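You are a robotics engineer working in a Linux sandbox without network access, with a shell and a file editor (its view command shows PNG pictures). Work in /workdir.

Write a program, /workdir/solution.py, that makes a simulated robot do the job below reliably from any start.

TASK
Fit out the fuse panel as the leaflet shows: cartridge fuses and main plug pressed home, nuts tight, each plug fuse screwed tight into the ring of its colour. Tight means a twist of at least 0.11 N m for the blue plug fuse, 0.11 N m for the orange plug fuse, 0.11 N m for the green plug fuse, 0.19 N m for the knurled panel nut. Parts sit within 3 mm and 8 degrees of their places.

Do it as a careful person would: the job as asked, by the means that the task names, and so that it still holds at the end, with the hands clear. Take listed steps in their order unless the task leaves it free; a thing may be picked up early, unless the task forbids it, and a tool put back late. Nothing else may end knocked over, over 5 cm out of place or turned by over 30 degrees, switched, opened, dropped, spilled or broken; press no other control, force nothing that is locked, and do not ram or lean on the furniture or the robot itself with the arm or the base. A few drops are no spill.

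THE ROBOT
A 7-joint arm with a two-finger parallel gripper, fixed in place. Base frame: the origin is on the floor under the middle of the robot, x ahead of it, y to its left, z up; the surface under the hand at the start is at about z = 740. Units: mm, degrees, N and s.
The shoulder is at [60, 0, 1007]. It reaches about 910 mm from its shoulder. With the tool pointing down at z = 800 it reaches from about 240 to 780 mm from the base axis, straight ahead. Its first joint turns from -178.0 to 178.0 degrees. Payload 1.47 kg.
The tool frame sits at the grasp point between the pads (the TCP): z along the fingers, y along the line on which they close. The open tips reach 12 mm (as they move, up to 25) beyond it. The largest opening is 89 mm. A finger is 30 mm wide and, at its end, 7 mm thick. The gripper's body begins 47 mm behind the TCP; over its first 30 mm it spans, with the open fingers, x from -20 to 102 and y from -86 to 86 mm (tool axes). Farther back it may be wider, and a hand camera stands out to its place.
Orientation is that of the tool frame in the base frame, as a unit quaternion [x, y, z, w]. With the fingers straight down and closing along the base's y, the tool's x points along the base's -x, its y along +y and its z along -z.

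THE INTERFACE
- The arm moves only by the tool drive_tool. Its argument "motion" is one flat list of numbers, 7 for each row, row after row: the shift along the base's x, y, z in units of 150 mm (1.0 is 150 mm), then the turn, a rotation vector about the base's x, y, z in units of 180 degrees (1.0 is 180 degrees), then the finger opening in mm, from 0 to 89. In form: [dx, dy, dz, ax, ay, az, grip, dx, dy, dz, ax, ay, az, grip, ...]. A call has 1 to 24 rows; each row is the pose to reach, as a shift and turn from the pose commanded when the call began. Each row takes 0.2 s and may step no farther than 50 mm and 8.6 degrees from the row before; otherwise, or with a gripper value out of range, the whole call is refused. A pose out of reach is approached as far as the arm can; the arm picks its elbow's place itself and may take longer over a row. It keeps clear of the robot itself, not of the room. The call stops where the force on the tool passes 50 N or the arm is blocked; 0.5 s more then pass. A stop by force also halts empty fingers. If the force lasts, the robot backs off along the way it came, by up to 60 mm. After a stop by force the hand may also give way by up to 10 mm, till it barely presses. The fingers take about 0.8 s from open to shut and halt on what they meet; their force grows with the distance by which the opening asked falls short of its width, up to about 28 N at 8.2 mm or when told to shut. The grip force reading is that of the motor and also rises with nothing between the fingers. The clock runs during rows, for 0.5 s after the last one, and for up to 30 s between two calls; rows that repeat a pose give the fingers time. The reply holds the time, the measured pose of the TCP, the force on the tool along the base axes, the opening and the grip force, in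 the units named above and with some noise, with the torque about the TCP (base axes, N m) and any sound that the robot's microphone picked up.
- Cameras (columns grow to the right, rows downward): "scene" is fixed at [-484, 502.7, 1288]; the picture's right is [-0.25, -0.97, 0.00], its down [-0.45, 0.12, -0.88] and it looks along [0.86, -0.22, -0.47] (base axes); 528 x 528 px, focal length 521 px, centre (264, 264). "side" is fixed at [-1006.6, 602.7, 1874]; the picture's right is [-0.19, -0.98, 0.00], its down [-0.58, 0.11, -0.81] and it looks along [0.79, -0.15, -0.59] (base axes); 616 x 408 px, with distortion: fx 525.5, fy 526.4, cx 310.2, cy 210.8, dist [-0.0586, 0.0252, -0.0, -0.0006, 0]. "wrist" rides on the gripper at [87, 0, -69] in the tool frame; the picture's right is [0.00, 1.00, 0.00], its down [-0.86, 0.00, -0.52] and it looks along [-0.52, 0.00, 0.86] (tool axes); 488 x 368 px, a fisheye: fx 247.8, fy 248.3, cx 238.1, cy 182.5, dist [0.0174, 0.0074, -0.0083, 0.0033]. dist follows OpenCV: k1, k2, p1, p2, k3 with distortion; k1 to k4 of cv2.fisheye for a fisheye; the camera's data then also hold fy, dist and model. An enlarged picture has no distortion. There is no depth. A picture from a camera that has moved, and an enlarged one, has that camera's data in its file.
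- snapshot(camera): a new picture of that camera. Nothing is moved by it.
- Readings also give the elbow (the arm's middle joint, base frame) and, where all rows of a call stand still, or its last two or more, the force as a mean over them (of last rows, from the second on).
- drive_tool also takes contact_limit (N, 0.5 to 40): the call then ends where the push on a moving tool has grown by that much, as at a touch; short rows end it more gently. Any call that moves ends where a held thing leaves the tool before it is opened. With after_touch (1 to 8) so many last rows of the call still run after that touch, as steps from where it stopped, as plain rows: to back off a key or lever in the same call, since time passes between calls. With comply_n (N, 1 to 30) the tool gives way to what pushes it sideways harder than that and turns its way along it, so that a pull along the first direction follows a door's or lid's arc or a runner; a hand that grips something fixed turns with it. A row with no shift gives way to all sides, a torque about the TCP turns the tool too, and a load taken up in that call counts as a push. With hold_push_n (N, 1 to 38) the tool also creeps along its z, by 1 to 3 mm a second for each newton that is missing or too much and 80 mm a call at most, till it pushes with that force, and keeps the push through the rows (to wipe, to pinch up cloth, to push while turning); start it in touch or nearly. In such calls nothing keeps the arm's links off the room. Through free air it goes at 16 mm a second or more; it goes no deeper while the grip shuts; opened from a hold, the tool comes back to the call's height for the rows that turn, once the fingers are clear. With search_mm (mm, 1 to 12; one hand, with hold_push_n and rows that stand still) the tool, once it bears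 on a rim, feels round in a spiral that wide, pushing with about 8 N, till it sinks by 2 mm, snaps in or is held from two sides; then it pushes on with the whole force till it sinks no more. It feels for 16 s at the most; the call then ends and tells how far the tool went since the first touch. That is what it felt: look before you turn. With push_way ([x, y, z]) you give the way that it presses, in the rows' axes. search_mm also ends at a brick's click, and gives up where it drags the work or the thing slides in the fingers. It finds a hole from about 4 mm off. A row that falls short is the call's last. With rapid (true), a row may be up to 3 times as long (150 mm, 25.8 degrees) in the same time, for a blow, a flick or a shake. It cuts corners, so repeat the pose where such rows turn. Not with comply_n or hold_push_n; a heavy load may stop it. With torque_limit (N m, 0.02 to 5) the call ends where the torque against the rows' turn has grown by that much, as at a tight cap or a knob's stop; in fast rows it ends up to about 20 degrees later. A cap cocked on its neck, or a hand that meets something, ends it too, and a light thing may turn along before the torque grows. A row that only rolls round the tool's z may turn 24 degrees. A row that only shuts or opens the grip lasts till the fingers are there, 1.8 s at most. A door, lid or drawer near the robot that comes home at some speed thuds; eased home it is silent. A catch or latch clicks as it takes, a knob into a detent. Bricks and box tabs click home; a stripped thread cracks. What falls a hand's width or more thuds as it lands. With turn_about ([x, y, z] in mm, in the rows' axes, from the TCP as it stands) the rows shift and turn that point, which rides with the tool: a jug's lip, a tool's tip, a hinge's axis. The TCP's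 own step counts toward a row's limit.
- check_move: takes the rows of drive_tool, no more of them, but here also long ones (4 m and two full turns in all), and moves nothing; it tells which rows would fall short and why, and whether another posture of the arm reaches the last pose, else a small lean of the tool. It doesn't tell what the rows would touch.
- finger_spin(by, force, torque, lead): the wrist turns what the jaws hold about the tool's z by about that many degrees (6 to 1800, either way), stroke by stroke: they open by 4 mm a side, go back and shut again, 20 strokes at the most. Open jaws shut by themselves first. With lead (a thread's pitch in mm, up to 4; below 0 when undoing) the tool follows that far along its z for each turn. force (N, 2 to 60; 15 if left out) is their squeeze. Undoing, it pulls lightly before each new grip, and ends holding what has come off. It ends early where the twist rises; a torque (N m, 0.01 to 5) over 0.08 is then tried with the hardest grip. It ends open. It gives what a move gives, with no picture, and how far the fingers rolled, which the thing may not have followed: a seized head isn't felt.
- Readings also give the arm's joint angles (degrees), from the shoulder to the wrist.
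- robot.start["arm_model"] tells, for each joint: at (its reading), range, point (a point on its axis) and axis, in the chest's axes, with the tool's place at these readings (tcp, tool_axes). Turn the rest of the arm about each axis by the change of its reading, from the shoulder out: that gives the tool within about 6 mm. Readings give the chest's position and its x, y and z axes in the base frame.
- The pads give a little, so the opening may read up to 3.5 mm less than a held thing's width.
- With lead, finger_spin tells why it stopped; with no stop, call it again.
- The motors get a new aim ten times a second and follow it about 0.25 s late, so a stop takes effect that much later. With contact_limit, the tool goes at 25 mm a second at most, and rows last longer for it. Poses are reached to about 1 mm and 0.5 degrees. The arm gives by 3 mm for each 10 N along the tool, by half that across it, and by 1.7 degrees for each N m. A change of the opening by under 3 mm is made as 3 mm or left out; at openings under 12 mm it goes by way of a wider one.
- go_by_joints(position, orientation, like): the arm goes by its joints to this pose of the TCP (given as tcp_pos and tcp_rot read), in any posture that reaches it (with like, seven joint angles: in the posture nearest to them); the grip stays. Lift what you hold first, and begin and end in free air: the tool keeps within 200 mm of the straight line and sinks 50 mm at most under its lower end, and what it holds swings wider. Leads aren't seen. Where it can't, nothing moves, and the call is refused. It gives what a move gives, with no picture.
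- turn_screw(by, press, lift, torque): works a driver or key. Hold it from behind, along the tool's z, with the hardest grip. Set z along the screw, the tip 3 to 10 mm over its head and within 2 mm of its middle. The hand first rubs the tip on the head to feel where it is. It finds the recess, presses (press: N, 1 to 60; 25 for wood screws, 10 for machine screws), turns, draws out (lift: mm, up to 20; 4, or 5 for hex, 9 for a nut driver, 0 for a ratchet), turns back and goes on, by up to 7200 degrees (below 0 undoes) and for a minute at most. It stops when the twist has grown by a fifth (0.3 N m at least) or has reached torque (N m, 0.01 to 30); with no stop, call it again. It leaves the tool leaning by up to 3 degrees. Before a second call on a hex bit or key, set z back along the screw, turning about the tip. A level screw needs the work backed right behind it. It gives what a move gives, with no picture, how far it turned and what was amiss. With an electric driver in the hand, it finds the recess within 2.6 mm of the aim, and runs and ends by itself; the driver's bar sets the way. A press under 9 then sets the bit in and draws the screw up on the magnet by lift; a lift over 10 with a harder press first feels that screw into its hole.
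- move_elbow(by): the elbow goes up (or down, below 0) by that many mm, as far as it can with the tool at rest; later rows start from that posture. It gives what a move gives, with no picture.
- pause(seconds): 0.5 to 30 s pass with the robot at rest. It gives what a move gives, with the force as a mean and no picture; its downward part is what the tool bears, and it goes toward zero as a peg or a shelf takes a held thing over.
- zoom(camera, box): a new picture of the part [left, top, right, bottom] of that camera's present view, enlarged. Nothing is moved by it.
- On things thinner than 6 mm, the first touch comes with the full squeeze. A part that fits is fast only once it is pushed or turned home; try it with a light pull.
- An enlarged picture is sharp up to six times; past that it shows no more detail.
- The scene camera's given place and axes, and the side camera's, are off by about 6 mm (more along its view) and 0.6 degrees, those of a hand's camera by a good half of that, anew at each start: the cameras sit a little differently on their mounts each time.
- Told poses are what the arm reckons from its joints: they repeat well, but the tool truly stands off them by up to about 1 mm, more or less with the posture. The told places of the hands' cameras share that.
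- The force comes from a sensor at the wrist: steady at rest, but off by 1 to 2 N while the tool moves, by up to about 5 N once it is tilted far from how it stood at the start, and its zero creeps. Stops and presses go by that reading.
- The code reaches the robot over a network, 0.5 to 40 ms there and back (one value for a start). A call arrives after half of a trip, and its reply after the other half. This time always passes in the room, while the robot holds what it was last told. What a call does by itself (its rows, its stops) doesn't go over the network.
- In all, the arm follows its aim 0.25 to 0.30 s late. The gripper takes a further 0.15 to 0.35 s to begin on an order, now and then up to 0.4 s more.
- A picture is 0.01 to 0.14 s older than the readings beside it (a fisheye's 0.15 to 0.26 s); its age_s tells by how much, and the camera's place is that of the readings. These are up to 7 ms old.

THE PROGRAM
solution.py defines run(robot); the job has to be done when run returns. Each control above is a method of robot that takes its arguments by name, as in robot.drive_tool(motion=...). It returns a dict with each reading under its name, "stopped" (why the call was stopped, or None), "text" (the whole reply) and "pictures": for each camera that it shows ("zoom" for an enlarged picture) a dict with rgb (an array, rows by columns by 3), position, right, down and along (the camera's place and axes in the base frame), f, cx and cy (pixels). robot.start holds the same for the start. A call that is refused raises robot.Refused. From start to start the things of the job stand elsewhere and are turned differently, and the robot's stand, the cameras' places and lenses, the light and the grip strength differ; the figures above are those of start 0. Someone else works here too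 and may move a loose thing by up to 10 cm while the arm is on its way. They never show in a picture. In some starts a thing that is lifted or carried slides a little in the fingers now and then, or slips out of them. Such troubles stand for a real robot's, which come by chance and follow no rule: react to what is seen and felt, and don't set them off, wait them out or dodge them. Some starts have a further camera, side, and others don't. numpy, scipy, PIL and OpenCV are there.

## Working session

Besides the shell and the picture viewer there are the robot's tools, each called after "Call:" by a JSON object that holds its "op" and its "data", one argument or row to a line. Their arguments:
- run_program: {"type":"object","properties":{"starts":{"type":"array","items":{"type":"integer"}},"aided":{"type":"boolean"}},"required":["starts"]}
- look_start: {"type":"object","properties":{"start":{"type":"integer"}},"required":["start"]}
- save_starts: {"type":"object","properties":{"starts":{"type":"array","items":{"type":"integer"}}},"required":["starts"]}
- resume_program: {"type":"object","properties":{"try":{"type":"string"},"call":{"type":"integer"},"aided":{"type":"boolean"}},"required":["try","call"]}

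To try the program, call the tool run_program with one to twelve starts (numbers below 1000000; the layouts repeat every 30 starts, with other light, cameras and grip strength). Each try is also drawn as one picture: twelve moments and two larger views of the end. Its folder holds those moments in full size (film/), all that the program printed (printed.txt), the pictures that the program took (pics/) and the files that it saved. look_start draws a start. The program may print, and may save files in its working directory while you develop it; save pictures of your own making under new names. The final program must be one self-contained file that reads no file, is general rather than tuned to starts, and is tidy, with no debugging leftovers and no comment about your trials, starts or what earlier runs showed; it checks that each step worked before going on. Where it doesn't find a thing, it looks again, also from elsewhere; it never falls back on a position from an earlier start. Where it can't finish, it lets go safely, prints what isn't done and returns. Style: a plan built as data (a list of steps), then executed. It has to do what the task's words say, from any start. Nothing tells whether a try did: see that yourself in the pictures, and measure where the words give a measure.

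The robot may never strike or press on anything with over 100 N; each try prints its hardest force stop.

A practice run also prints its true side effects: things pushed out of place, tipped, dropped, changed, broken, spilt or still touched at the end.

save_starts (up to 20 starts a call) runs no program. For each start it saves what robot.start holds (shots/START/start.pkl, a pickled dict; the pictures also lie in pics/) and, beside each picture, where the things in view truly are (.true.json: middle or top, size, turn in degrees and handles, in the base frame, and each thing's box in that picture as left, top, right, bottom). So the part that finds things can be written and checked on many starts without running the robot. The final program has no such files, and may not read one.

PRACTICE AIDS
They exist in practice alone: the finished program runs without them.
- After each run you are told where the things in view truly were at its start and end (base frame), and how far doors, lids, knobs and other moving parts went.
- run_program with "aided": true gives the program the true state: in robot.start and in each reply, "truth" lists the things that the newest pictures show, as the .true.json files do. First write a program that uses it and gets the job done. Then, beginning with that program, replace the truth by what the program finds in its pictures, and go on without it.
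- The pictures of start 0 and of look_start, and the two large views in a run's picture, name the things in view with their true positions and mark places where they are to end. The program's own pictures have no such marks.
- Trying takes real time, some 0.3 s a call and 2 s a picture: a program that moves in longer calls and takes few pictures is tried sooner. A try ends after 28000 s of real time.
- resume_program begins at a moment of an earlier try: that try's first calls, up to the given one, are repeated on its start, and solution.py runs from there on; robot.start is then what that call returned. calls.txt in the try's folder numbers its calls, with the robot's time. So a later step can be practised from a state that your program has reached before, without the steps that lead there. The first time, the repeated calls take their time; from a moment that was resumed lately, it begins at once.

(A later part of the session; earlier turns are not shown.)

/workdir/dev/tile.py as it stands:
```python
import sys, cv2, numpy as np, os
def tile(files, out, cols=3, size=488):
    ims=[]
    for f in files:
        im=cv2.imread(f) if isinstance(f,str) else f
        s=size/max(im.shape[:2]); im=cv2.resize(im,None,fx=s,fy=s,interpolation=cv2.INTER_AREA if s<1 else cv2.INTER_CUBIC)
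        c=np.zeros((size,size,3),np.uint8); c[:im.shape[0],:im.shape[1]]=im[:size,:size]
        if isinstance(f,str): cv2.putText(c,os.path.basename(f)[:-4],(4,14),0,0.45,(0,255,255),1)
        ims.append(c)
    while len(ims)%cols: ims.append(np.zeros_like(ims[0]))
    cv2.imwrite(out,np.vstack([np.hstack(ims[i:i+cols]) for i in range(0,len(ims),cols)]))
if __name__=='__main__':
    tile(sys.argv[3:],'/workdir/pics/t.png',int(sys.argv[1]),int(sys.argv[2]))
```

Call:
{"op": "run_program", "data": {
  "starts": [132,133,134,135,136,137,138,139,140,141,142,143]
}}

```text
start 132: the program ran to its end; ended at 984 s after 611 calls; force stops 0; side effects: none; picture: runs/055_start132/film.png
truly, at the start (base frame, mm): panel cover middle [268.0, 293.0, 751.0], turned -45.0 degrees; cartridge fuse middle [105.0, 512.0, 761.0], turned -34.0 degrees; cartridge fuse middle [131.0, 552.0, 761.0], turned -34.0 degrees; knurled panel nut middle [280.0, 583.0, 747.0], turned -40.0 degrees; knurled panel nut middle [35.0, 488.0, 755.0], turned -117.0 degrees; blue plug fuse middle [558.0, 77.0, 758.0], turned 57.0 degrees; orange plug fuse middle [448.0, 88.0, 758.0], turned -117.0 degrees; green plug fuse middle [589.0, 271.0, 758.0], turned -28.0 degrees; blue plug fuse middle [715.0, 222.0, 758.0], turned 29.0 degrees; main plug middle [226.0, 681.0, 762.0], turned -151.0 degrees; drilled fuse block middle [516.0, 191.0, 751.0], turned -45.0 degrees; fuse panel middle [392.0, 421.0, 763.0], turned -45.0 degrees
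truly, at the end (base frame, mm): panel cover middle [393.0, 422.0, 785.0], turned -45.0 degrees; cartridge fuse middle [305.0, 471.0, 763.0], turned -45.0 degrees; cartridge fuse middle [342.0, 508.0, 763.0], turned -45.0 degrees; knurled panel nut middle [490.0, 324.0, 784.0], turned 120.0 degrees; knurled panel nut middle [296.0, 518.0, 784.0], turned -6.0 degrees; blue plug fuse middle [434.0, 334.0, 775.0], turned -93.0 degrees; orange plug fuse middle [479.0, 380.0, 775.0], turned -115.0 degrees; green plug fuse middle [395.0, 373.0, 775.0], turned -158.0 degrees; blue plug fuse middle [440.0, 419.0, 775.0], turned -121.0 degrees; main plug middle [361.0, 453.0, 785.0], turned 135.0 degrees; fuse panel middle [393.0, 421.0, 763.0], turned -45.0 degrees; fuse parts board middle [121.0, 536.0, 752.0], turned -34.0 degrees; drilled fuse block middle [516.0, 191.0, 751.0], turned -45.0 degrees; fuse panel leaflet middle [602.0, 568.0, 873.0], turned -32.0 degrees
truly, parts that move: green mailer right inner wall turns from 90 (shut) to 0 (open) degrees: -0 at the start, -0 to -0 on the way, -0 at the end; green mailer right wall top turns from 90 (shut) to 0 (open) degrees: -0 at the start, -0 to -0 on the way, -0 at the end; green mailer right outer wall turns from 90 (shut) to 0 (open) degrees: -0 at the start, -0 to -0 on the way, -0 at the end; green mailer right front ear turns from 90 (shut) to 0 (open) degrees: -0 at the start, -0 to -0 on the way, -0 at the end
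done: cartridge fuse 1
done: cartridge fuse 2
done: cover
done: nut 1
done: nut 2
done: plug fuse 1
done: plug fuse 2
done: plug fuse 3
done: plug fuse 4
done: main plug

start 133: the program ran to its end; ended at 952 s after 602 calls; force stops 0; side effects: none; picture: runs/055_start133/film.png
truly, at the start (base frame, mm): panel cover middle [362.0, 287.0, 751.0], turned -46.0 degrees; cartridge fuse middle [235.0, 532.0, 761.0], turned -48.0 degrees; cartridge fuse middle [271.0, 564.0, 761.0], turned -48.0 degrees; knurled panel nut middle [58.0, 499.0, 747.0], turned 180.0 degrees; knurled panel nut middle [71.0, 596.0, 747.0], turned -27.0 degrees; blue plug fuse middle [510.0, 87.0, 758.0], turned -153.0 degrees; orange plug fuse middle [562.0, 56.0, 758.0], turned -159.0 degrees; green plug fuse middle [667.0, 273.0, 758.0], turned 107.0 degrees; blue plug fuse middle [761.0, 231.0, 758.0], turned -56.0 degrees; main plug middle [173.0, 641.0, 762.0], turned 88.0 degrees; fuse panel middle [463.0, 421.0, 763.0], turned -45.0 degrees; fuse parts board middle [257.0, 551.0, 752.0], turned -48.0 degrees; drilled fuse block middle [587.0, 191.0, 751.0], turned -45.0 degrees
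truly, at the end (base frame, mm): panel cover middle [463.0, 421.0, 785.0], turned -45.0 degrees; cartridge fuse middle [376.0, 471.0, 763.0], turned 135.0 degrees; cartridge fuse middle [412.0, 508.0, 763.0], turned -45.0 degrees; knurled panel nut middle [366.0, 518.0, 784.0], turned -129.0 degrees; knurled panel nut middle [559.0, 323.0, 784.0], turned -61.0 degrees; blue plug fuse middle [504.0, 334.0, 775.0], turned -164.0 degrees; orange plug fuse middle [549.0, 379.0, 775.0], turned 176.0 degrees; green plug fuse middle [465.0, 373.0, 775.0], turned -72.0 degrees; blue plug fuse middle [510.0, 418.0, 775.0], turned 144.0 degrees; main plug middle [431.0, 452.0, 785.0], turned -45.0 degrees; fuse panel middle [463.0, 420.0, 763.0], turned -45.0 degrees; fuse parts board middle [258.0, 552.0, 752.0], turned -48.0 degrees; drilled fuse block middle [587.0, 191.0, 751.0], turned -45.0 degrees; fuse panel leaflet middle [687.0, 515.0, 873.0], turned -48.0 degrees
truly, parts that move: green mailer right inner wall turns from 90 (shut) to 0 (open) degrees: -0 at the start, -0 to -0 on the way, -0 at the end; green mailer right wall top turns from 90 (shut) to 0 (open) degrees: -0 at the start, -0 to -0 on the way, -0 at the end; green mailer right outer wall turns from 90 (shut) to 0 (open) degrees: -0 at the start, -0 to -0 on the way, -0 at the end; green mailer right front ear turns from 90 (shut) to 0 (open) degrees: -0 at the start, -0 to -0 on the way, -0 at the end; green mailer right back ear turns from 90 (shut) to 0 (open) degrees: 0 at the start, 0 to 0 on the way, 0 at the end
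done: cartridge fuse 1
done: cartridge fuse 2
done: cover
done: nut 1
done: nut 2
done: plug fuse 1
done: plug fuse 2
done: plug fuse 3
done: plug fuse 4
done: main plug

start 134: the program ran to its end; ended at 1000 s after 621 calls; force stops 0; side effects: none; picture: runs/055_start134/film.png
truly, at the start (base frame, mm): panel cover middle [274.0, 289.0, 751.0], turned -51.0 degrees; cartridge fuse middle [142.0, 524.0, 761.0], turned -45.0 degrees; cartridge fuse middle [176.0, 558.0, 761.0], turned -45.0 degrees; knurled panel nut middle [304.0, 609.0, 747.0], turned -158.0 degrees; knurled panel nut middle [120.0, 652.0, 747.0], turned 90.0 degrees; blue plug fuse middle [397.0, 97.0, 758.0], turned 169.0 degrees; orange plug fuse middle [549.0, 61.0, 758.0], turned 163.0 degrees; green plug fuse middle [580.0, 306.0, 758.0], turned -69.0 degrees; blue plug fuse middle [665.0, 382.0, 758.0], turned -36.0 degrees; main plug middle [74.0, 425.0, 762.0], turned -71.0 degrees; fuse parts board middle [163.0, 544.0, 752.0], turned -45.0 degrees; fuse panel middle [392.0, 421.0, 763.0], turned -45.0 degrees; fuse panel leaflet middle [474.0, 639.0, 873.0], turned -47.0 degrees
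truly, at the end (base frame, mm): panel cover middle [392.0, 421.0, 785.0], turned -45.0 degrees; cartridge fuse middle [342.0, 507.0, 763.0], turned -45.0 degrees; cartridge fuse middle [305.0, 471.0, 763.0], turned 135.0 degrees; knurled panel nut middle [295.0, 518.0, 784.0], turned 161.0 degrees; knurled panel nut middle [489.0, 323.0, 784.0], turned 173.0 degrees; blue plug fuse middle [439.0, 418.0, 775.0], turned 167.0 degrees; orange plug fuse middle [478.0, 379.0, 775.0], turned 24.0 degrees; green plug fuse middle [394.0, 373.0, 775.0], turned -81.0 degrees; blue plug fuse middle [433.0, 334.0, 775.0], turned -16.0 degrees; main plug middle [361.0, 453.0, 785.0], turned 135.0 degrees; fuse panel middle [392.0, 421.0, 763.0], turned -45.0 degrees; fuse parts board middle [163.0, 544.0, 752.0], turned -45.0 degrees; drilled fuse block middle [516.0, 191.0, 751.0], turned -45.0 degrees; fuse panel leaflet middle [474.0, 639.0, 873.0], turned -47.0 degrees
truly, parts that move: green mailer right inner wall turns from 90 (shut) to 0 (open) degrees: -0 at the start, -0 to -0 on the way, -0 at the end; green mailer right wall top turns from 90 (shut) to 0 (open) degrees: -0 at the start, -0 to -0 on the way, -0 at the end; green mailer right outer wall turns from 90 (shut) to 0 (open) degrees: -0 at the start, -0 to -0 on the way, -0 at the end; green mailer right back ear turns from 90 (shut) to 0 (open) degrees: 0 at the start, 0 to 0 on the way, 0 at the end; green mailer right front ear turns from 90 (shut) to 0 (open) degrees: -0 at the start, -0 to -0 on the way, -0 at the end
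done: cartridge fuse 1
done: cartridge fuse 2
done: cover
done: nut 1
done: nut 2
done: plug fuse 1
done: plug fuse 2
done: plug fuse 3
done: plug fuse 4
done: main plug

start 135: the program ran to its end; ended at 939 s after 598 calls; force stops 0; side effects: none; picture: runs/055_start135/film.png
truly, at the start (base frame, mm): panel cover middle [336.0, 380.0, 751.0], turned -48.0 degrees; cartridge fuse middle [187.0, 574.0, 761.0], turned -43.0 degrees; cartridge fuse middle [219.0, 610.0, 761.0], turned -43.0 degrees; knurled panel nut middle [78.0, 674.0, 747.0], turned 101.0 degrees; knurled panel nut middle [221.0, 682.0, 755.0], turned -117.0 degrees; blue plug fuse middle [522.0, 177.0, 758.0], turned 127.0 degrees; orange plug fuse middle [462.0, 226.0, 758.0], turned -1.0 degrees; green plug fuse middle [638.0, 358.0, 758.0], turned 115.0 degrees; blue plug fuse middle [558.0, 73.0, 758.0], turned 43.0 degrees; main plug middle [100.0, 551.0, 770.0], turned -19.0 degrees; fuse parts board middle [207.0, 596.0, 752.0], turned -43.0 degrees; fuse panel middle [463.0, 491.0, 763.0], turned -45.0 degrees; green mailer right inner wall middle [3.0, 786.0, 741.0], turned to -0.0 degrees (shut 90.0, open 0.0); green mailer right wall top middle [-21.0, 810.0, 741.0], turned to -0.0 degrees (shut 90.0, open 0.0); projector bulb carton middle [170.0, 863.0, 749.0], turned -41.0 degrees
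truly, at the end (base frame, mm): panel cover middle [462.0, 491.0, 785.0], turned -45.0 degrees; cartridge fuse middle [375.0, 541.0, 763.0], turned 135.0 degrees; cartridge fuse middle [412.0, 578.0, 763.0], turned -45.0 degrees; knurled panel nut middle [366.0, 588.0, 784.0], turned 139.0 degrees; knurled panel nut middle [559.0, 393.0, 784.0], turned -109.0 degrees; blue plug fuse middle [503.0, 404.0, 775.0], turned 10.0 degrees; orange plug fuse middle [548.0, 449.0, 775.0], turned 3.0 degrees; green plug fuse middle [464.0, 443.0, 775.0], turned 102.0 degrees; blue plug fuse middle [509.0, 488.0, 775.0], turned -87.0 degrees; main plug middle [431.0, 523.0, 785.0], turned -45.0 degrees; fuse panel middle [462.0, 491.0, 763.0], turned -45.0 degrees; fuse parts board middle [207.0, 596.0, 752.0], turned -43.0 degrees; drilled fuse block middle [587.0, 262.0, 751.0], turned -45.0 degrees; fuse panel leaflet middle [665.0, 624.0, 873.0], turned -32.0 degrees
truly, parts that move: green mailer right inner wall turns from 90 (shut) to 0 (open) degrees: -0 at the start, -0 to -0 on the way, -0 at the end; green mailer right wall top turns from 90 (shut) to 0 (open) degrees: -0 at the start, -0 to -0 on the way, -0 at the end; green mailer right outer wall turns from 90 (shut) to 0 (open) degrees: -0 at the start, -0 to -0 on the way, -0 at the end; green mailer right front ear turns from 90 (shut) to 0 (open) degrees: -0 at the start, -0 to -0 on the way, -0 at the end; green mailer front wall turns from 90 (shut) to 0 (open) degrees: 0 at the start, 0 to 0 on the way, 0 at the end
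done: cartridge fuse 1
done: cartridge fuse 2
done: cover
done: nut 1
done: nut 2
done: plug fuse 1
done: plug fuse 2
done: plug fuse 3
done: plug fuse 4
done: main plug

start 136: the program ran to its end; ended at 966 s after 606 calls; force stops 0; side effects: none; picture: runs/055_start136/film.png
truly, at the start (base frame, mm): panel cover middle [418.0, 224.0, 751.0], turned -43.0 degrees; cartridge fuse middle [271.0, 425.0, 761.0], turned -44.0 degrees; cartridge fuse middle [304.0, 460.0, 761.0], turned -44.0 degrees; knurled panel nut middle [259.0, 488.0, 755.0], turned -60.0 degrees; knurled panel nut middle [205.0, 430.0, 755.0], turned -10.0 degrees; blue plug fuse middle [617.0, 3.0, 758.0], turned 40.0 degrees; orange plug fuse middle [681.0, 205.0, 759.0], turned 52.0 degrees; green plug fuse middle [739.0, 100.0, 759.0], turned 126.0 degrees; blue plug fuse middle [745.0, 300.0, 758.0], turned -28.0 degrees; main plug middle [248.0, 574.0, 762.0], turned -152.0 degrees; fuse parts board middle [291.0, 446.0, 752.0], turned -44.0 degrees; green mailer right inner wall middle [74.0, 644.0, 741.0], turned to -0.0 degrees (shut 90.0, open 0.0)
truly, at the end (base frame, mm): panel cover middle [534.0, 351.0, 785.0], turned -45.0 degrees; cartridge fuse middle [483.0, 437.0, 763.0], turned -45.0 degrees; cartridge fuse middle [446.0, 401.0, 763.0], turned 135.0 degrees; knurled panel nut middle [631.0, 253.0, 784.0], turned 98.0 degrees; knurled panel nut middle [437.0, 447.0, 784.0], turned 130.0 degrees; blue plug fuse middle [581.0, 348.0, 775.0], turned -106.0 degrees; orange plug fuse middle [620.0, 309.0, 775.0], turned 41.0 degrees; green plug fuse middle [536.0, 302.0, 775.0], turned 0.0 degrees; blue plug fuse middle [575.0, 263.0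, 775.0], turned -73.0 degrees; main plug middle [502.0, 382.0, 785.0], turned 135.0 degrees; fuse panel middle [534.0, 350.0, 763.0], turned -45.0 degrees; fuse parts board middle [291.0, 446.0, 752.0], turned -44.0 degrees; drilled fuse block middle [658.0, 120.0, 751.0], turned -45.0 degrees; fuse panel leaflet middle [618.0, 591.0, 873.0], turned -35.0 degrees
truly, parts that move: green mailer right inner wall turns from 90 (shut) to 0 (open) degrees: -0 at the start, -0 to -0 on the way, -0 at the end; green mailer right wall top turns from 90 (shut) to 0 (open) degrees: -0 at the start, -0 to -0 on the way, -0 at the end; green mailer right outer wall turns from 90 (shut) to 0 (open) degrees: -0 at the start, -0 to -0 on the way, -0 at the end; green mailer right front ear turns from 90 (shut) to 0 (open) degrees: -0 at the start, -0 to -0 on the way, -0 at the end
done: cartridge fuse 1
done: cartridge fuse 2
done: cover
done: nut 1
done: nut 2
done: plug fuse 1
done: plug fuse 2
done: plug fuse 3
done: plug fuse 4
done: main plug

start 137: the program ran to its end; ended at 1025 s after 654 calls; force stops 0; side effects: none; picture: runs/055_start137/film.png
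truly, at the start (base frame, mm): panel cover middle [430.0, 226.0, 751.0], turned -40.0 degrees; cartridge fuse middle [284.0, 453.0, 761.0], turned -45.0 degrees; cartridge fuse middle [317.0, 487.0, 761.0], turned -45.0 degrees; knurled panel nut middle [149.0, 466.0, 747.0], turned 55.0 degrees; knurled panel nut middle [187.0, 513.0, 747.0], turned -157.0 degrees; blue plug fuse middle [726.0, 35.0, 758.0], turned 134.0 degrees; orange plug fuse middle [608.0, -54.0, 758.0], turned -55.0 degrees; green plug fuse middle [852.0, 193.0, 758.0], turned 73.0 degrees; blue plug fuse middle [581.0, 37.0, 758.0], turned 112.0 degrees; main plug middle [242.0, 324.0, 762.0], turned 101.0 degrees; fuse parts board middle [304.0, 474.0, 752.0], turned -45.0 degrees; green mailer right inner wall middle [74.0, 644.0, 741.0], turned to -0.0 degrees (shut 90.0, open 0.0); green mailer right wall top middle [49.0, 669.0, 741.0], turned to -0.0 degrees (shut 90.0, open 0.0); fuse panel middle [534.0, 350.0, 763.0], turned -45.0 degrees; green mailer right front ear middle [-44.0, 645.0, 741.0], turned to -0.0 degrees (shut 90.0, open 0.0); projector bulb carton middle [240.0, 721.0, 749.0], turned -41.0 degrees
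truly, at the end (base frame, mm): panel cover middle [534.0, 351.0, 785.0], turned -45.0 degrees; cartridge fuse middle [447.0, 400.0, 763.0], turned -45.0 degrees; cartridge fuse middle [484.0, 437.0, 763.0], turned -45.0 degrees; knurled panel nut middle [630.0, 253.0, 784.0], turned 20.0 degrees; knurled panel nut middle [437.0, 447.0, 784.0], turned -97.0 degrees; blue plug fuse middle [581.0, 347.0, 775.0], turned -12.0 degrees; orange plug fuse middle [620.0, 308.0, 775.0], turned 156.0 degrees; green plug fuse middle [536.0, 302.0, 775.0], turned 4.0 degrees; blue plug fuse middle [575.0, 263.0, 775.0], turned 116.0 degrees; main plug middle [502.0, 382.0, 785.0], turned 135.0 degrees; fuse panel middle [534.0, 350.0, 763.0], turned -45.0 degrees; fuse parts board middle [304.0, 474.0, 752.0], turned -45.0 degrees; drilled fuse block middle [658.0, 120.0, 751.0], turned -45.0 degrees; fuse panel leaflet middle [743.0, 465.0, 873.0], turned -60.0 degrees
truly, parts that move: green mailer right inner wall turns from 90 (shut) to 0 (open) degrees: -0 at the start, -0 to -0 on the way, -0 at the end; green mailer right wall top turns from 90 (shut) to 0 (open) degrees: -0 at the start, -0 to -0 on the way, -0 at the end; green mailer right front ear turns from 90 (shut) to 0 (open) degrees: -0 at the start, -0 to -0 on the way, -0 at the end; green mailer right outer wall turns from 90 (shut) to 0 (open) degrees: -0 at the start, -0 to -0 on the way, -0 at the end; green mailer right back ear turns from 90 (shut) to 0 (open) degrees: 0 at the start, 0 to 0 on the way, 0 at the end
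done: cartridge fuse 1
done: cartridge fuse 2
done: cover
nut 1: the fingers did not close on the part
done: nut 1
done: nut 2
done: plug fuse 1
done: plug fuse 2
done: plug fuse 3
done: plug fuse 4
done: main plug

start 138: the program ran to its end; ended at 993 s after 644 calls; force stops 0; side effects: none; picture: runs/055_start138/film.png
truly, at the start (base frame, mm): panel cover middle [412.0, 377.0, 751.0], turned -40.0 degrees; cartridge fuse middle [284.0, 595.0, 761.0], turned -45.0 degrees; cartridge fuse middle [317.0, 629.0, 761.0], turned -45.0 degrees; knurled panel nut middle [265.0, 716.0, 747.0], turned -29.0 degrees; knurled panel nut middle [147.0, 671.0, 747.0], turned 139.0 degrees; blue plug fuse middle [573.0, 116.0, 758.0], turned 41.0 degrees; orange plug fuse middle [612.0, 159.0, 758.0], turned 168.0 degrees; green plug fuse middle [661.0, 107.0, 758.0], turned -140.0 degrees; blue plug fuse middle [566.0, 206.0, 758.0], turned -100.0 degrees; main plug middle [184.0, 624.0, 762.0], turned 179.0 degrees; fuse parts board middle [304.0, 615.0, 752.0], turned -45.0 degrees
truly, at the end (base frame, mm): panel cover middle [534.0, 492.0, 785.0], turned -45.0 degrees; cartridge fuse middle [447.0, 542.0, 763.0], turned 135.0 degrees; cartridge fuse middle [484.0, 578.0, 763.0], turned -45.0 degrees; knurled panel nut middle [630.0, 394.0, 784.0], turned -67.0 degrees; knurled panel nut middle [437.0, 588.0, 784.0], turned -123.0 degrees; blue plug fuse middle [581.0, 489.0, 775.0], turned 26.0 degrees; orange plug fuse middle [620.0, 450.0, 775.0], turned 127.0 degrees; green plug fuse middle [536.0, 444.0, 775.0], turned 56.0 degrees; blue plug fuse middle [575.0, 405.0, 775.0], turned -100.0 degrees; main plug middle [502.0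, 523.0, 785.0], turned 135.0 degrees; fuse panel middle [534.0, 491.0, 763.0], turned -45.0 degrees; fuse parts board middle [305.0, 616.0, 752.0], turned -45.0 degrees; drilled fuse block middle [658.0, 262.0, 751.0], turned -45.0 degrees; fuse panel leaflet middle [657.0, 677.0, 873.0], turned -53.0 degrees
truly, parts that move: green mailer right inner wall turns from 90 (shut) to 0 (open) degrees: -0 at the start, -0 to -0 on the way, -0 at the end; green mailer right wall top turns from 90 (shut) to 0 (open) degrees: -0 at the start, -0 to -0 on the way, -0 at the end; green mailer right outer wall turns from 90 (shut) to 0 (open) degrees: -0 at the start, -0 to -0 on the way, -0 at the end; green mailer right front ear turns from 90 (shut) to 0 (open) degrees: -0 at the start, -0 to -0 on the way, -0 at the end
done: cartridge fuse 1
done: cartridge fuse 2
done: cover
done: nut 1
done: nut 2
done: plug fuse 1
done: plug fuse 2
done: plug fuse 3
done: plug fuse 4
done: main plug

start 139: the program ran to its end; ended at 1035 s after 682 calls; force stops 0; side effects: none; picture: runs/055_start139/film.png
truly, at the start (base frame, mm): panel cover middle [364.0, 372.0, 751.0], turned -43.0 degrees; cartridge fuse middle [228.0, 596.0, 761.0], turned -44.0 degrees; cartridge fuse middle [261.0, 630.0, 761.0], turned -44.0 degrees; knurled panel nut middle [134.0, 486.0, 747.0], turned 55.0 degrees; knurled panel nut middle [162.0, 704.0, 747.0], turned -59.0 degrees; blue plug fuse middle [670.0, 403.0, 758.0], turned -130.0 degrees; orange plug fuse middle [532.0, 117.0, 758.0], turned 126.0 degrees; green plug fuse middle [677.0, 272.0, 758.0], turned -24.0 degrees; blue plug fuse middle [490.0, 170.0, 758.0], turned -61.0 degrees; main plug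 middle [106.0, 666.0, 762.0], turned 119.0 degrees; fuse parts board middle [248.0, 617.0, 752.0], turned -44.0 degrees; fuse panel middle [463.0, 491.0, 763.0], turned -45.0 degrees
truly, at the end (base frame, mm): panel cover middle [463.0, 492.0, 785.0], turned -45.0 degrees; cartridge fuse middle [376.0, 542.0, 763.0], turned 135.0 degrees; cartridge fuse middle [412.0, 579.0, 763.0], turned -45.0 degrees; knurled panel nut middle [366.0, 588.0, 784.0], turned 40.0 degrees; knurled panel nut middle [559.0, 394.0, 784.0], turned 23.0 degrees; blue plug fuse middle [510.0, 489.0, 775.0], turned 129.0 degrees; orange plug fuse middle [549.0, 450.0, 775.0], turned -19.0 degrees; green plug fuse middle [465.0, 444.0, 775.0], turned -67.0 degrees; blue plug fuse middle [503.0, 405.0, 775.0], turned -57.0 degrees; main plug middle [431.0, 523.0, 785.0], turned 135.0 degrees; fuse panel middle [463.0, 491.0, 763.0], turned -45.0 degrees; fuse parts board middle [248.0, 617.0, 752.0], turned -44.0 degrees; drilled fuse block middle [576.0, 258.0, 751.0], turned -45.0 degrees; fuse panel leaflet middle [519.0, 736.0, 873.0], turned -36.0 degrees
truly, parts that move: green mailer right inner wall turns from 90 (shut) to 0 (open) degrees: -0 at the start, -0 to -0 on the way, -0 at the end; green mailer right wall top turns from 90 (shut) to 0 (open) degrees: -0 at the start, -0 to -0 on the way, -0 at the end; green mailer right outer wall turns from 90 (shut) to 0 (open) degrees: -0 at the start, -0 to -0 on the way, -0 at the end; green mailer right back ear turns from 90 (shut) to 0 (open) degrees: 0 at the start, 0 to 0 on the way, 0 at the end; green mailer right front ear turns from 90 (shut) to 0 (open) degrees: -0 at the start, -0 to -0 on the way, -0 at the end
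done: cartridge fuse 1
done: cartridge fuse 2
done: cover
done: nut 1
nut 2: the nut did not come up well
nut 2: the arm did not get there (stopped in row 4: the held thing left the tool; the commanded pose is now the measured one)
done: nut 2
done: plug fuse 1
done: plug fuse 2
done: plug fuse 3
done: plug fuse 4
done: main plug

start 140: the program ran to its end; ended at 1131 s after 712 calls; force stops 0; side effects: none; picture: runs/055_start140/film.png
truly, at the start (base frame, mm): panel cover middle [347.0, 79.0, 751.0], turned -92.0 degrees; cartridge fuse middle [426.0, 323.0, 761.0], turned -87.0 degrees; cartridge fuse middle [474.0, 325.0, 761.0], turned -87.0 degrees; knurled panel nut middle [289.0, 289.0, 747.0], turned -107.0 degrees; knurled panel nut middle [447.0, 496.0, 747.0], turned -85.0 degrees; blue plug fuse middle [291.0, -216.0, 758.0], turned -157.0 degrees; orange plug fuse middle [615.0, -297.0, 758.0], turned -67.0 degrees; green plug fuse middle [561.0, -210.0, 758.0], turned 58.0 degrees; blue plug fuse middle [560.0, -133.0, 758.0], turned 54.0 degrees; main plug middle [643.0, 331.0, 758.0], turned 25.0 degrees; fuse parts board middle [455.0, 324.0, 752.0], turned -87.0 degrees; projector bulb carton middle [580.0, 540.0, 749.0], turned -86.0 degrees; green mailer right inner wall middle [408.0, 603.0, 741.0], turned to -0.0 degrees (shut 90.0, open 0.0); green mailer right wall top middle [408.0, 638.0, 741.0], turned to -0.0 degrees (shut 90.0, open 0.0); fuse panel middle [525.0, 70.0, 763.0], turned -90.0 degrees
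truly, at the end (base frame, mm): panel cover middle [526.0, 71.0, 785.0], turned -90.0 degrees; cartridge fuse middle [499.0, 167.0, 763.0], turned -90.0 degrees; cartridge fuse middle [551.0, 167.0, 763.0], turned -90.0 degrees; knurled panel nut middle [525.0, 207.0, 784.0], turned 34.0 degrees; knurled panel nut middle [524.0, -67.0, 784.0], turned -2.0 degrees; blue plug fuse middle [557.0, 35.0, 775.0], turned 117.0 degrees; orange plug fuse middle [556.0, -20.0, 775.0], turned 177.0 degrees; green plug fuse middle [493.0, 35.0, 775.0], turned -117.0 degrees; blue plug fuse middle [492.0, -20.0, 775.0], turned 11.0 degrees; main plug middle [525.0, 115.0, 785.0], turned 90.0 degrees; fuse panel middle [525.0, 70.0, 763.0], turned -90.0 degrees; fuse parts board middle [455.0, 324.0, 752.0], turned -87.0 degrees; drilled fuse block middle [450.0, -180.0, 751.0], turned -90.0 degrees; fuse panel leaflet middle [768.0, 43.0, 873.0], turned -91.0 degrees
truly, parts that move: green mailer right inner wall turns from 90 (shut) to 0 (open) degrees: -0 at the start, -0 to -0 on the way, -0 at the end; green mailer right wall top turns from 90 (shut) to 0 (open) degrees: -0 at the start, -0 to -0 on the way, -0 at the end; green mailer right outer wall turns from 90 (shut) to 0 (open) degrees: -0 at the start, -0 to -0 on the way, -0 at the end; green mailer right front ear turns from 90 (shut) to 0 (open) degrees: -0 at the start, -0 to -0 on the way, -0 at the end; green mailer right back ear turns from 90 (shut) to 0 (open) degrees: 0 at the start, 0 to 0 on the way, 0 at the end; green mailer right lid wing turns from 90 (shut) to 0 (open) degrees: 0 at the start, 0 to 0 on the way, 0 at the end
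done: cartridge fuse 1
done: cartridge fuse 2
done: cover
done: nut 1
done: nut 2
done: plug fuse 1
done: plug fuse 2
plug fuse 3: the fingers did not close on the part
done: plug fuse 3
done: plug fuse 4
done: main plug

start 141: the program ran to its end; ended at 1085 s after 694 calls; force stops 0; side effects: none; picture: runs/055_start141/film.png
truly, at the start (base frame, mm): panel cover middle [339.0, 301.0, 751.0], turned -44.0 degrees; cartridge fuse middle [213.0, 524.0, 761.0], turned -45.0 degrees; cartridge fuse middle [247.0, 558.0, 761.0], turned -45.0 degrees; knurled panel nut middle [267.0, 688.0, 747.0], turned 48.0 degrees; knurled panel nut middle [254.0, 465.0, 752.0], turned 48.0 degrees; blue plug fuse middle [664.0, 101.0, 758.0], turned -87.0 degrees; orange plug fuse middle [515.0, 76.0, 758.0], turned -70.0 degrees; green plug fuse middle [452.0, 110.0, 758.0], turned 142.0 degrees; blue plug fuse middle [684.0, 273.0, 758.0], turned -84.0 degrees; main plug middle [107.0, 467.0, 762.0], turned -17.0 degrees; drilled fuse block middle [587.0, 191.0, 751.0], turned -45.0 degrees; fuse panel middle [463.0, 421.0, 763.0], turned -45.0 degrees
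truly, at the end (base frame, mm): panel cover middle [463.0, 420.0, 785.0], turned -45.0 degrees; cartridge fuse middle [413.0, 508.0, 763.0], turned -45.0 degrees; cartridge fuse middle [376.0, 471.0, 763.0], turned 135.0 degrees; knurled panel nut middle [367.0, 517.0, 784.0], turned 176.0 degrees; knurled panel nut middle [560.0, 323.0, 784.0], turned -126.0 degrees; blue plug fuse middle [510.0, 418.0, 775.0], turned 169.0 degrees; orange plug fuse middle [549.0, 379.0, 775.0], turned -80.0 degrees; green plug fuse middle [465.0, 373.0, 775.0], turned 146.0 degrees; blue plug fuse middle [504.0, 334.0, 775.0], turned -84.0 degrees; main plug middle [432.0, 452.0, 785.0], turned -45.0 degrees; fuse panel middle [463.0, 420.0, 763.0], turned -45.0 degrees; fuse parts board middle [235.0, 546.0, 752.0], turned -45.0 degrees; drilled fuse block middle [587.0, 191.0, 751.0], turned -45.0 degrees; fuse panel leaflet middle [625.0, 561.0, 873.0], turned -40.0 degrees
truly, parts that move: green mailer right inner wall turns from 90 (shut) to 0 (open) degrees: -0 at the start, -0 to -0 on the way, -0 at the end; green mailer right wall top turns from 90 (shut) to 0 (open) degrees: -0 at the start, -0 to -0 on the way, -0 at the end; green mailer right outer wall turns from 90 (shut) to 0 (open) degrees: -0 at the start, -0 to -0 on the way, -0 at the end; green mailer right back ear turns from 90 (shut) to 0 (open) degrees: 0 at the start, 0 to 0 on the way, 0 at the end; green mailer right front ear turns from 90 (shut) to 0 (open) degrees: -0 at the start, -0 to -0 on the way, -0 at the end
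done: cartridge fuse 1
done: cartridge fuse 2
done: cover
done: nut 1
done: nut 2
done: plug fuse 1
done: plug fuse 2
done: plug fuse 3
done: plug fuse 4
done: main plug

start 142: the program ran to its end; ended at 970 s after 628 calls; force stops 0; side effects: none; picture: runs/055_start142/film.png
truly, at the start (base frame, mm): panel cover middle [376.0, 186.0, 751.0], turned -43.0 degrees; cartridge fuse middle [279.0, 480.0, 761.0], turned -32.0 degrees; cartridge fuse middle [304.0, 520.0, 761.0], turned -32.0 degrees; knurled panel nut middle [360.0, 504.0, 755.0], turned -73.0 degrees; knurled panel nut middle [197.0, 432.0, 755.0], turned 39.0 degrees; blue plug fuse middle [583.0, -31.0, 758.0], turned 58.0 degrees; orange plug fuse middle [520.0, 4.0, 758.0], turned 69.0 degrees; green plug fuse middle [752.0, 55.0, 758.0], turned -137.0 degrees; blue plug fuse middle [704.0, 183.0, 758.0], turned 80.0 degrees; main plug middle [169.0, 313.0, 762.0], turned -156.0 degrees; fuse panel middle [499.0, 315.0, 763.0], turned -45.0 degrees; fuse parts board middle [294.0, 504.0, 752.0], turned -32.0 degrees; fuse panel leaflet middle [729.0, 396.0, 873.0], turned -53.0 degrees
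truly, at the end (base frame, mm): panel cover middle [498.0, 315.0, 785.0], turned -45.0 degrees; cartridge fuse middle [411.0, 364.0, 763.0], turned 135.0 degrees; cartridge fuse middle [447.0, 401.0, 763.0], turned -45.0 degrees; knurled panel nut middle [595.0, 217.0, 784.0], turned -96.0 degrees; knurled panel nut middle [401.0, 411.0, 784.0], turned 148.0 degrees; blue plug fuse middle [545.0, 312.0, 775.0], turned -88.0 degrees; orange plug fuse middle [584.0, 273.0, 775.0], turned 71.0 degrees; green plug fuse middle [500.0, 267.0, 775.0], turned 78.0 degrees; blue plug fuse middle [539.0, 228.0, 775.0], turned 68.0 degrees; main plug middle [466.0, 346.0, 785.0], turned 135.0 degrees; fuse panel middle [498.0, 314.0, 763.0], turned -45.0 degrees; fuse parts board middle [294.0, 504.0, 752.0], turned -32.0 degrees; drilled fuse block middle [622.0, 85.0, 751.0], turned -45.0 degrees; fuse panel leaflet middle [729.0, 396.0, 873.0], turned -53.0 degrees
truly, parts that move: green mailer right inner wall turns from 90 (shut) to 0 (open) degrees: -0 at the start, -0 to -0 on the way, -0 at the end; green mailer right wall top turns from 90 (shut) to 0 (open) degrees: -0 at the start, -0 to -0 on the way, -0 at the end; green mailer right outer wall turns from 90 (shut) to 0 (open) degrees: -0 at the start, -0 to -0 on the way, -0 at the end; green mailer right front ear turns from 90 (shut) to 0 (open) degrees: -0 at the start, -0 to -0 on the way, -0 at the end; green mailer right back ear turns from 90 (shut) to 0 (open) degrees: 0 at the start, 0 to 0 on the way, 0 at the end
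done: cartridge fuse 1
done: cartridge fuse 2
done: cover
done: nut 1
done: nut 2
done: plug fuse 1
done: plug fuse 2
done: plug fuse 3
plug fuse 4: the blue plug fuse is no longer where it was
done: plug fuse 4
done: main plug

start 143: the program ran to its end; ended at 1006 s after 620 calls; force stops 0; side effects: none; picture: runs/055_start143/film.png
truly, at the start (base frame, mm): panel cover middle [337.0, 235.0, 751.0], turned -40.0 degrees; cartridge fuse middle [206.0, 482.0, 761.0], turned -39.0 degrees; cartridge fuse middle [236.0, 519.0, 761.0], turned -39.0 degrees; knurled panel nut middle [84.0, 526.0, 747.0], turned -70.0 degrees; knurled panel nut middle [113.0, 374.0, 747.0], turned 60.0 degrees; blue plug fuse middle [453.0, 61.0, 758.0], turned 9.0 degrees; orange plug fuse middle [524.0, 28.0, 758.0], turned -146.0 degrees; green plug fuse middle [681.0, 233.0, 758.0], turned 92.0 degrees; blue plug fuse middle [722.0, 128.0, 758.0], turned 119.0 degrees; main plug middle [175.0, 612.0, 761.0], turned -103.0 degrees; fuse parts board middle [225.0, 504.0, 752.0], turned -39.0 degrees; green mailer right inner wall middle [3.0, 644.0, 741.0], turned to -0.0 degrees (shut 90.0, open 0.0); fuse panel middle [463.0, 350.0, 763.0], turned -45.0 degrees
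truly, at the end (base frame, mm): panel cover middle [463.0, 350.0, 785.0], turned -45.0 degrees; cartridge fuse middle [376.0, 400.0, 763.0], turned 135.0 degrees; cartridge fuse middle [413.0, 436.0, 763.0], turned -45.0 degrees; knurled panel nut middle [559.0, 253.0, 784.0], turned 0.0 degrees; knurled panel nut middle [366.0, 447.0, 784.0], turned -171.0 degrees; blue plug fuse middle [503.0, 263.0, 775.0], turned 13.0 degrees; orange plug fuse middle [549.0, 308.0, 775.0], turned -141.0 degrees; green plug fuse middle [465.0, 302.0, 775.0], turned 64.0 degrees; blue plug fuse middle [510.0, 347.0, 775.0], turned -13.0 degrees; main plug middle [431.0, 382.0, 785.0], turned 135.0 degrees; fuse panel middle [463.0, 350.0, 763.0], turned -45.0 degrees; fuse parts board middle [225.0, 505.0, 752.0], turned -39.0 degrees; drilled fuse block middle [587.0, 120.0, 751.0], turned -45.0 degrees; fuse panel leaflet middle [587.0, 553.0, 873.0], turned -58.0 degrees
truly, parts that move: green mailer right inner wall turns from 90 (shut) to 0 (open) degrees: -0 at the start, -0 to -0 on the way, -0 at the end; green mailer right wall top turns from 90 (shut) to 0 (open) degrees: -0 at the start, -0 to -0 on the way, -0 at the end; green mailer right outer wall turns from 90 (shut) to 0 (open) degrees: -0 at the start, -0 to -0 on the way, -0 at the end; green mailer right front ear turns from 90 (shut) to 0 (open) degrees: -0 at the start, -0 to -0 on the way, -0 at the end; green mailer right back ear turns from 90 (shut) to 0 (open) degrees: 0 at the start, 0 to 0 on the way, 0 at the end
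done: cartridge fuse 1
done: cartridge fuse 2
done: cover
done: nut 1
done: nut 2
done: plug fuse 1
done: plug fuse 2
done: plug fuse 3
done: plug fuse 4
done: main plug
```

```bash
cd /workdir; cp solution.py /tmp/final_055.py; grep -n "^PLUG\b" -A12 solution.py | cut -c1-150; grep -n "^PLUG_[A-Z]* =" solution.py | cut -c1-150; ls runs/055_start139 runs/055_start139/film; ls runs/055_start139/pics | tail -6; cat runs/055_start139/printed.txt
```

```text
806:PLUG = Kind(
807-    'main plug', MAIN_PLUG, marks=[[('ruddy', 21), ('black', 21)], [('black', 20)]],
808-    usual=attitudes([0], range(0, 180, 20)), others=attitudes([38, 125]) + attitudes([38, 75, 125, 180], (45, 90, 135)),
809-    twins=[np.eye(4), spin(z=180)],
810-    grips=(grips(shift(z=13), 11.8, [0], (7,))
811-           + grips(shift(z=14), 11.8, [-20, -10, 10, 20], (3.5,), cost=4)
812-           + [grip for turn in range(0, 180, 15) for grip in
813-              grips(shift(z=-2) @ spin(z=turn), 42.6, ANY_PITCH, (4,), cost=25)]),
814-    stature=44, lean=35, rests=[spin(x=38), spin(), spin(x=125), spin(y=95)], entry=13.5, inside=9.5, push=9,
815-    round=False)
816-KINDS = [CARTRIDGE_FUSE, PLUG, *PLUG_FUSES.values(), PANEL_NUT]
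817-
818-
798:PLUG_FUSES = {colour: Kind(
runs/055_start139:
calls.txt
film
film.png
pics
printed.txt
solution.py

runs/055_start139/film:
00_0s.png
01_39s.png
02_81s.png
03_118s.png
04_172s.png
05_241s.png
06_372s.png
07_513s.png
08_670s.png
09_785s.png
10_921s.png
11_1035s.png
732_zoom.json
732_zoom.png
734_zoom.json
734_zoom.png
735_wrist.json
735_wrist.png
done: cartridge fuse 1
done: cartridge fuse 2
done: cover
done: nut 1
nut 2: the nut did not come up well
nut 2: the arm did not get there (stopped in row 4: the held thing left the tool; the commanded pose is now the measured one)
done: nut 2
done: plug fuse 1
done: plug fuse 2
done: plug fuse 3
done: plug fuse 4
done: main plug
```

View /workdir/runs/055_start139/film.png

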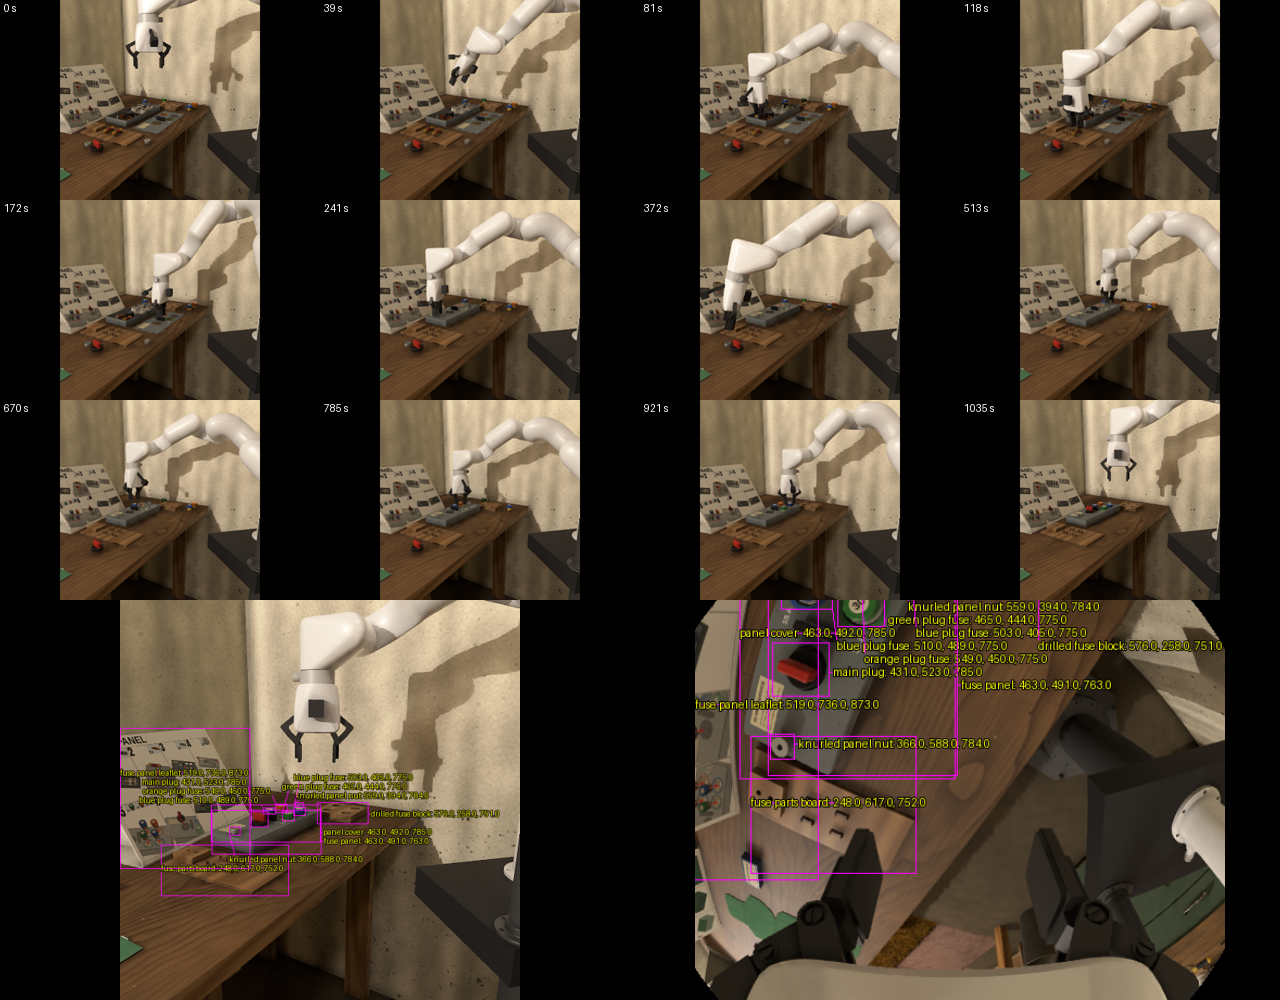

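```bash
cd /workdir; F=""; for s in $(seq 132 143); do F="$F $(ls runs/055_start$s/pics/*_wrist.png | tail -1)"; done; python3 dev/tile.py 4 420 $F; grep -n "^MAIN_PLUG" -A8 solution.py | cut -c1-150; grep -n "^SOCKETS\|^STUDS\|^CLIPS\|^MAIN_SOCKET" solution.py
```

```text
196:MAIN_PLUG = [
197-    *[('copper', lathe((2, -22), (3, -21), (3, -7), at=(x, 0), sides=12)) for x in (-11, 11)],
198-    ('black', lathe((21.25, -7), (21.25, 0.8), (19.75, 2.3))),
199-    ('ruddy', np.vstack([slab((-18.8, 18.8), (-5.9, 5.9), (3.3, 20.5), 2),
200-                         slab((-17.3, 17.3), (-4.4, 4.4), (22.2,), 1)])),
201-]
202-
203-
204-def plug_fuse(colour):
138:SOCKETS = [(35, 32), (90, 32), (35, -32), (90, -32)]
139:STUDS = [(-137, 0), (137, 0)]
140:CLIPS = [(-96.6, 26.1), (-96.6, -26.1)]
141:MAIN_SOCKET = (-45, 0)
```

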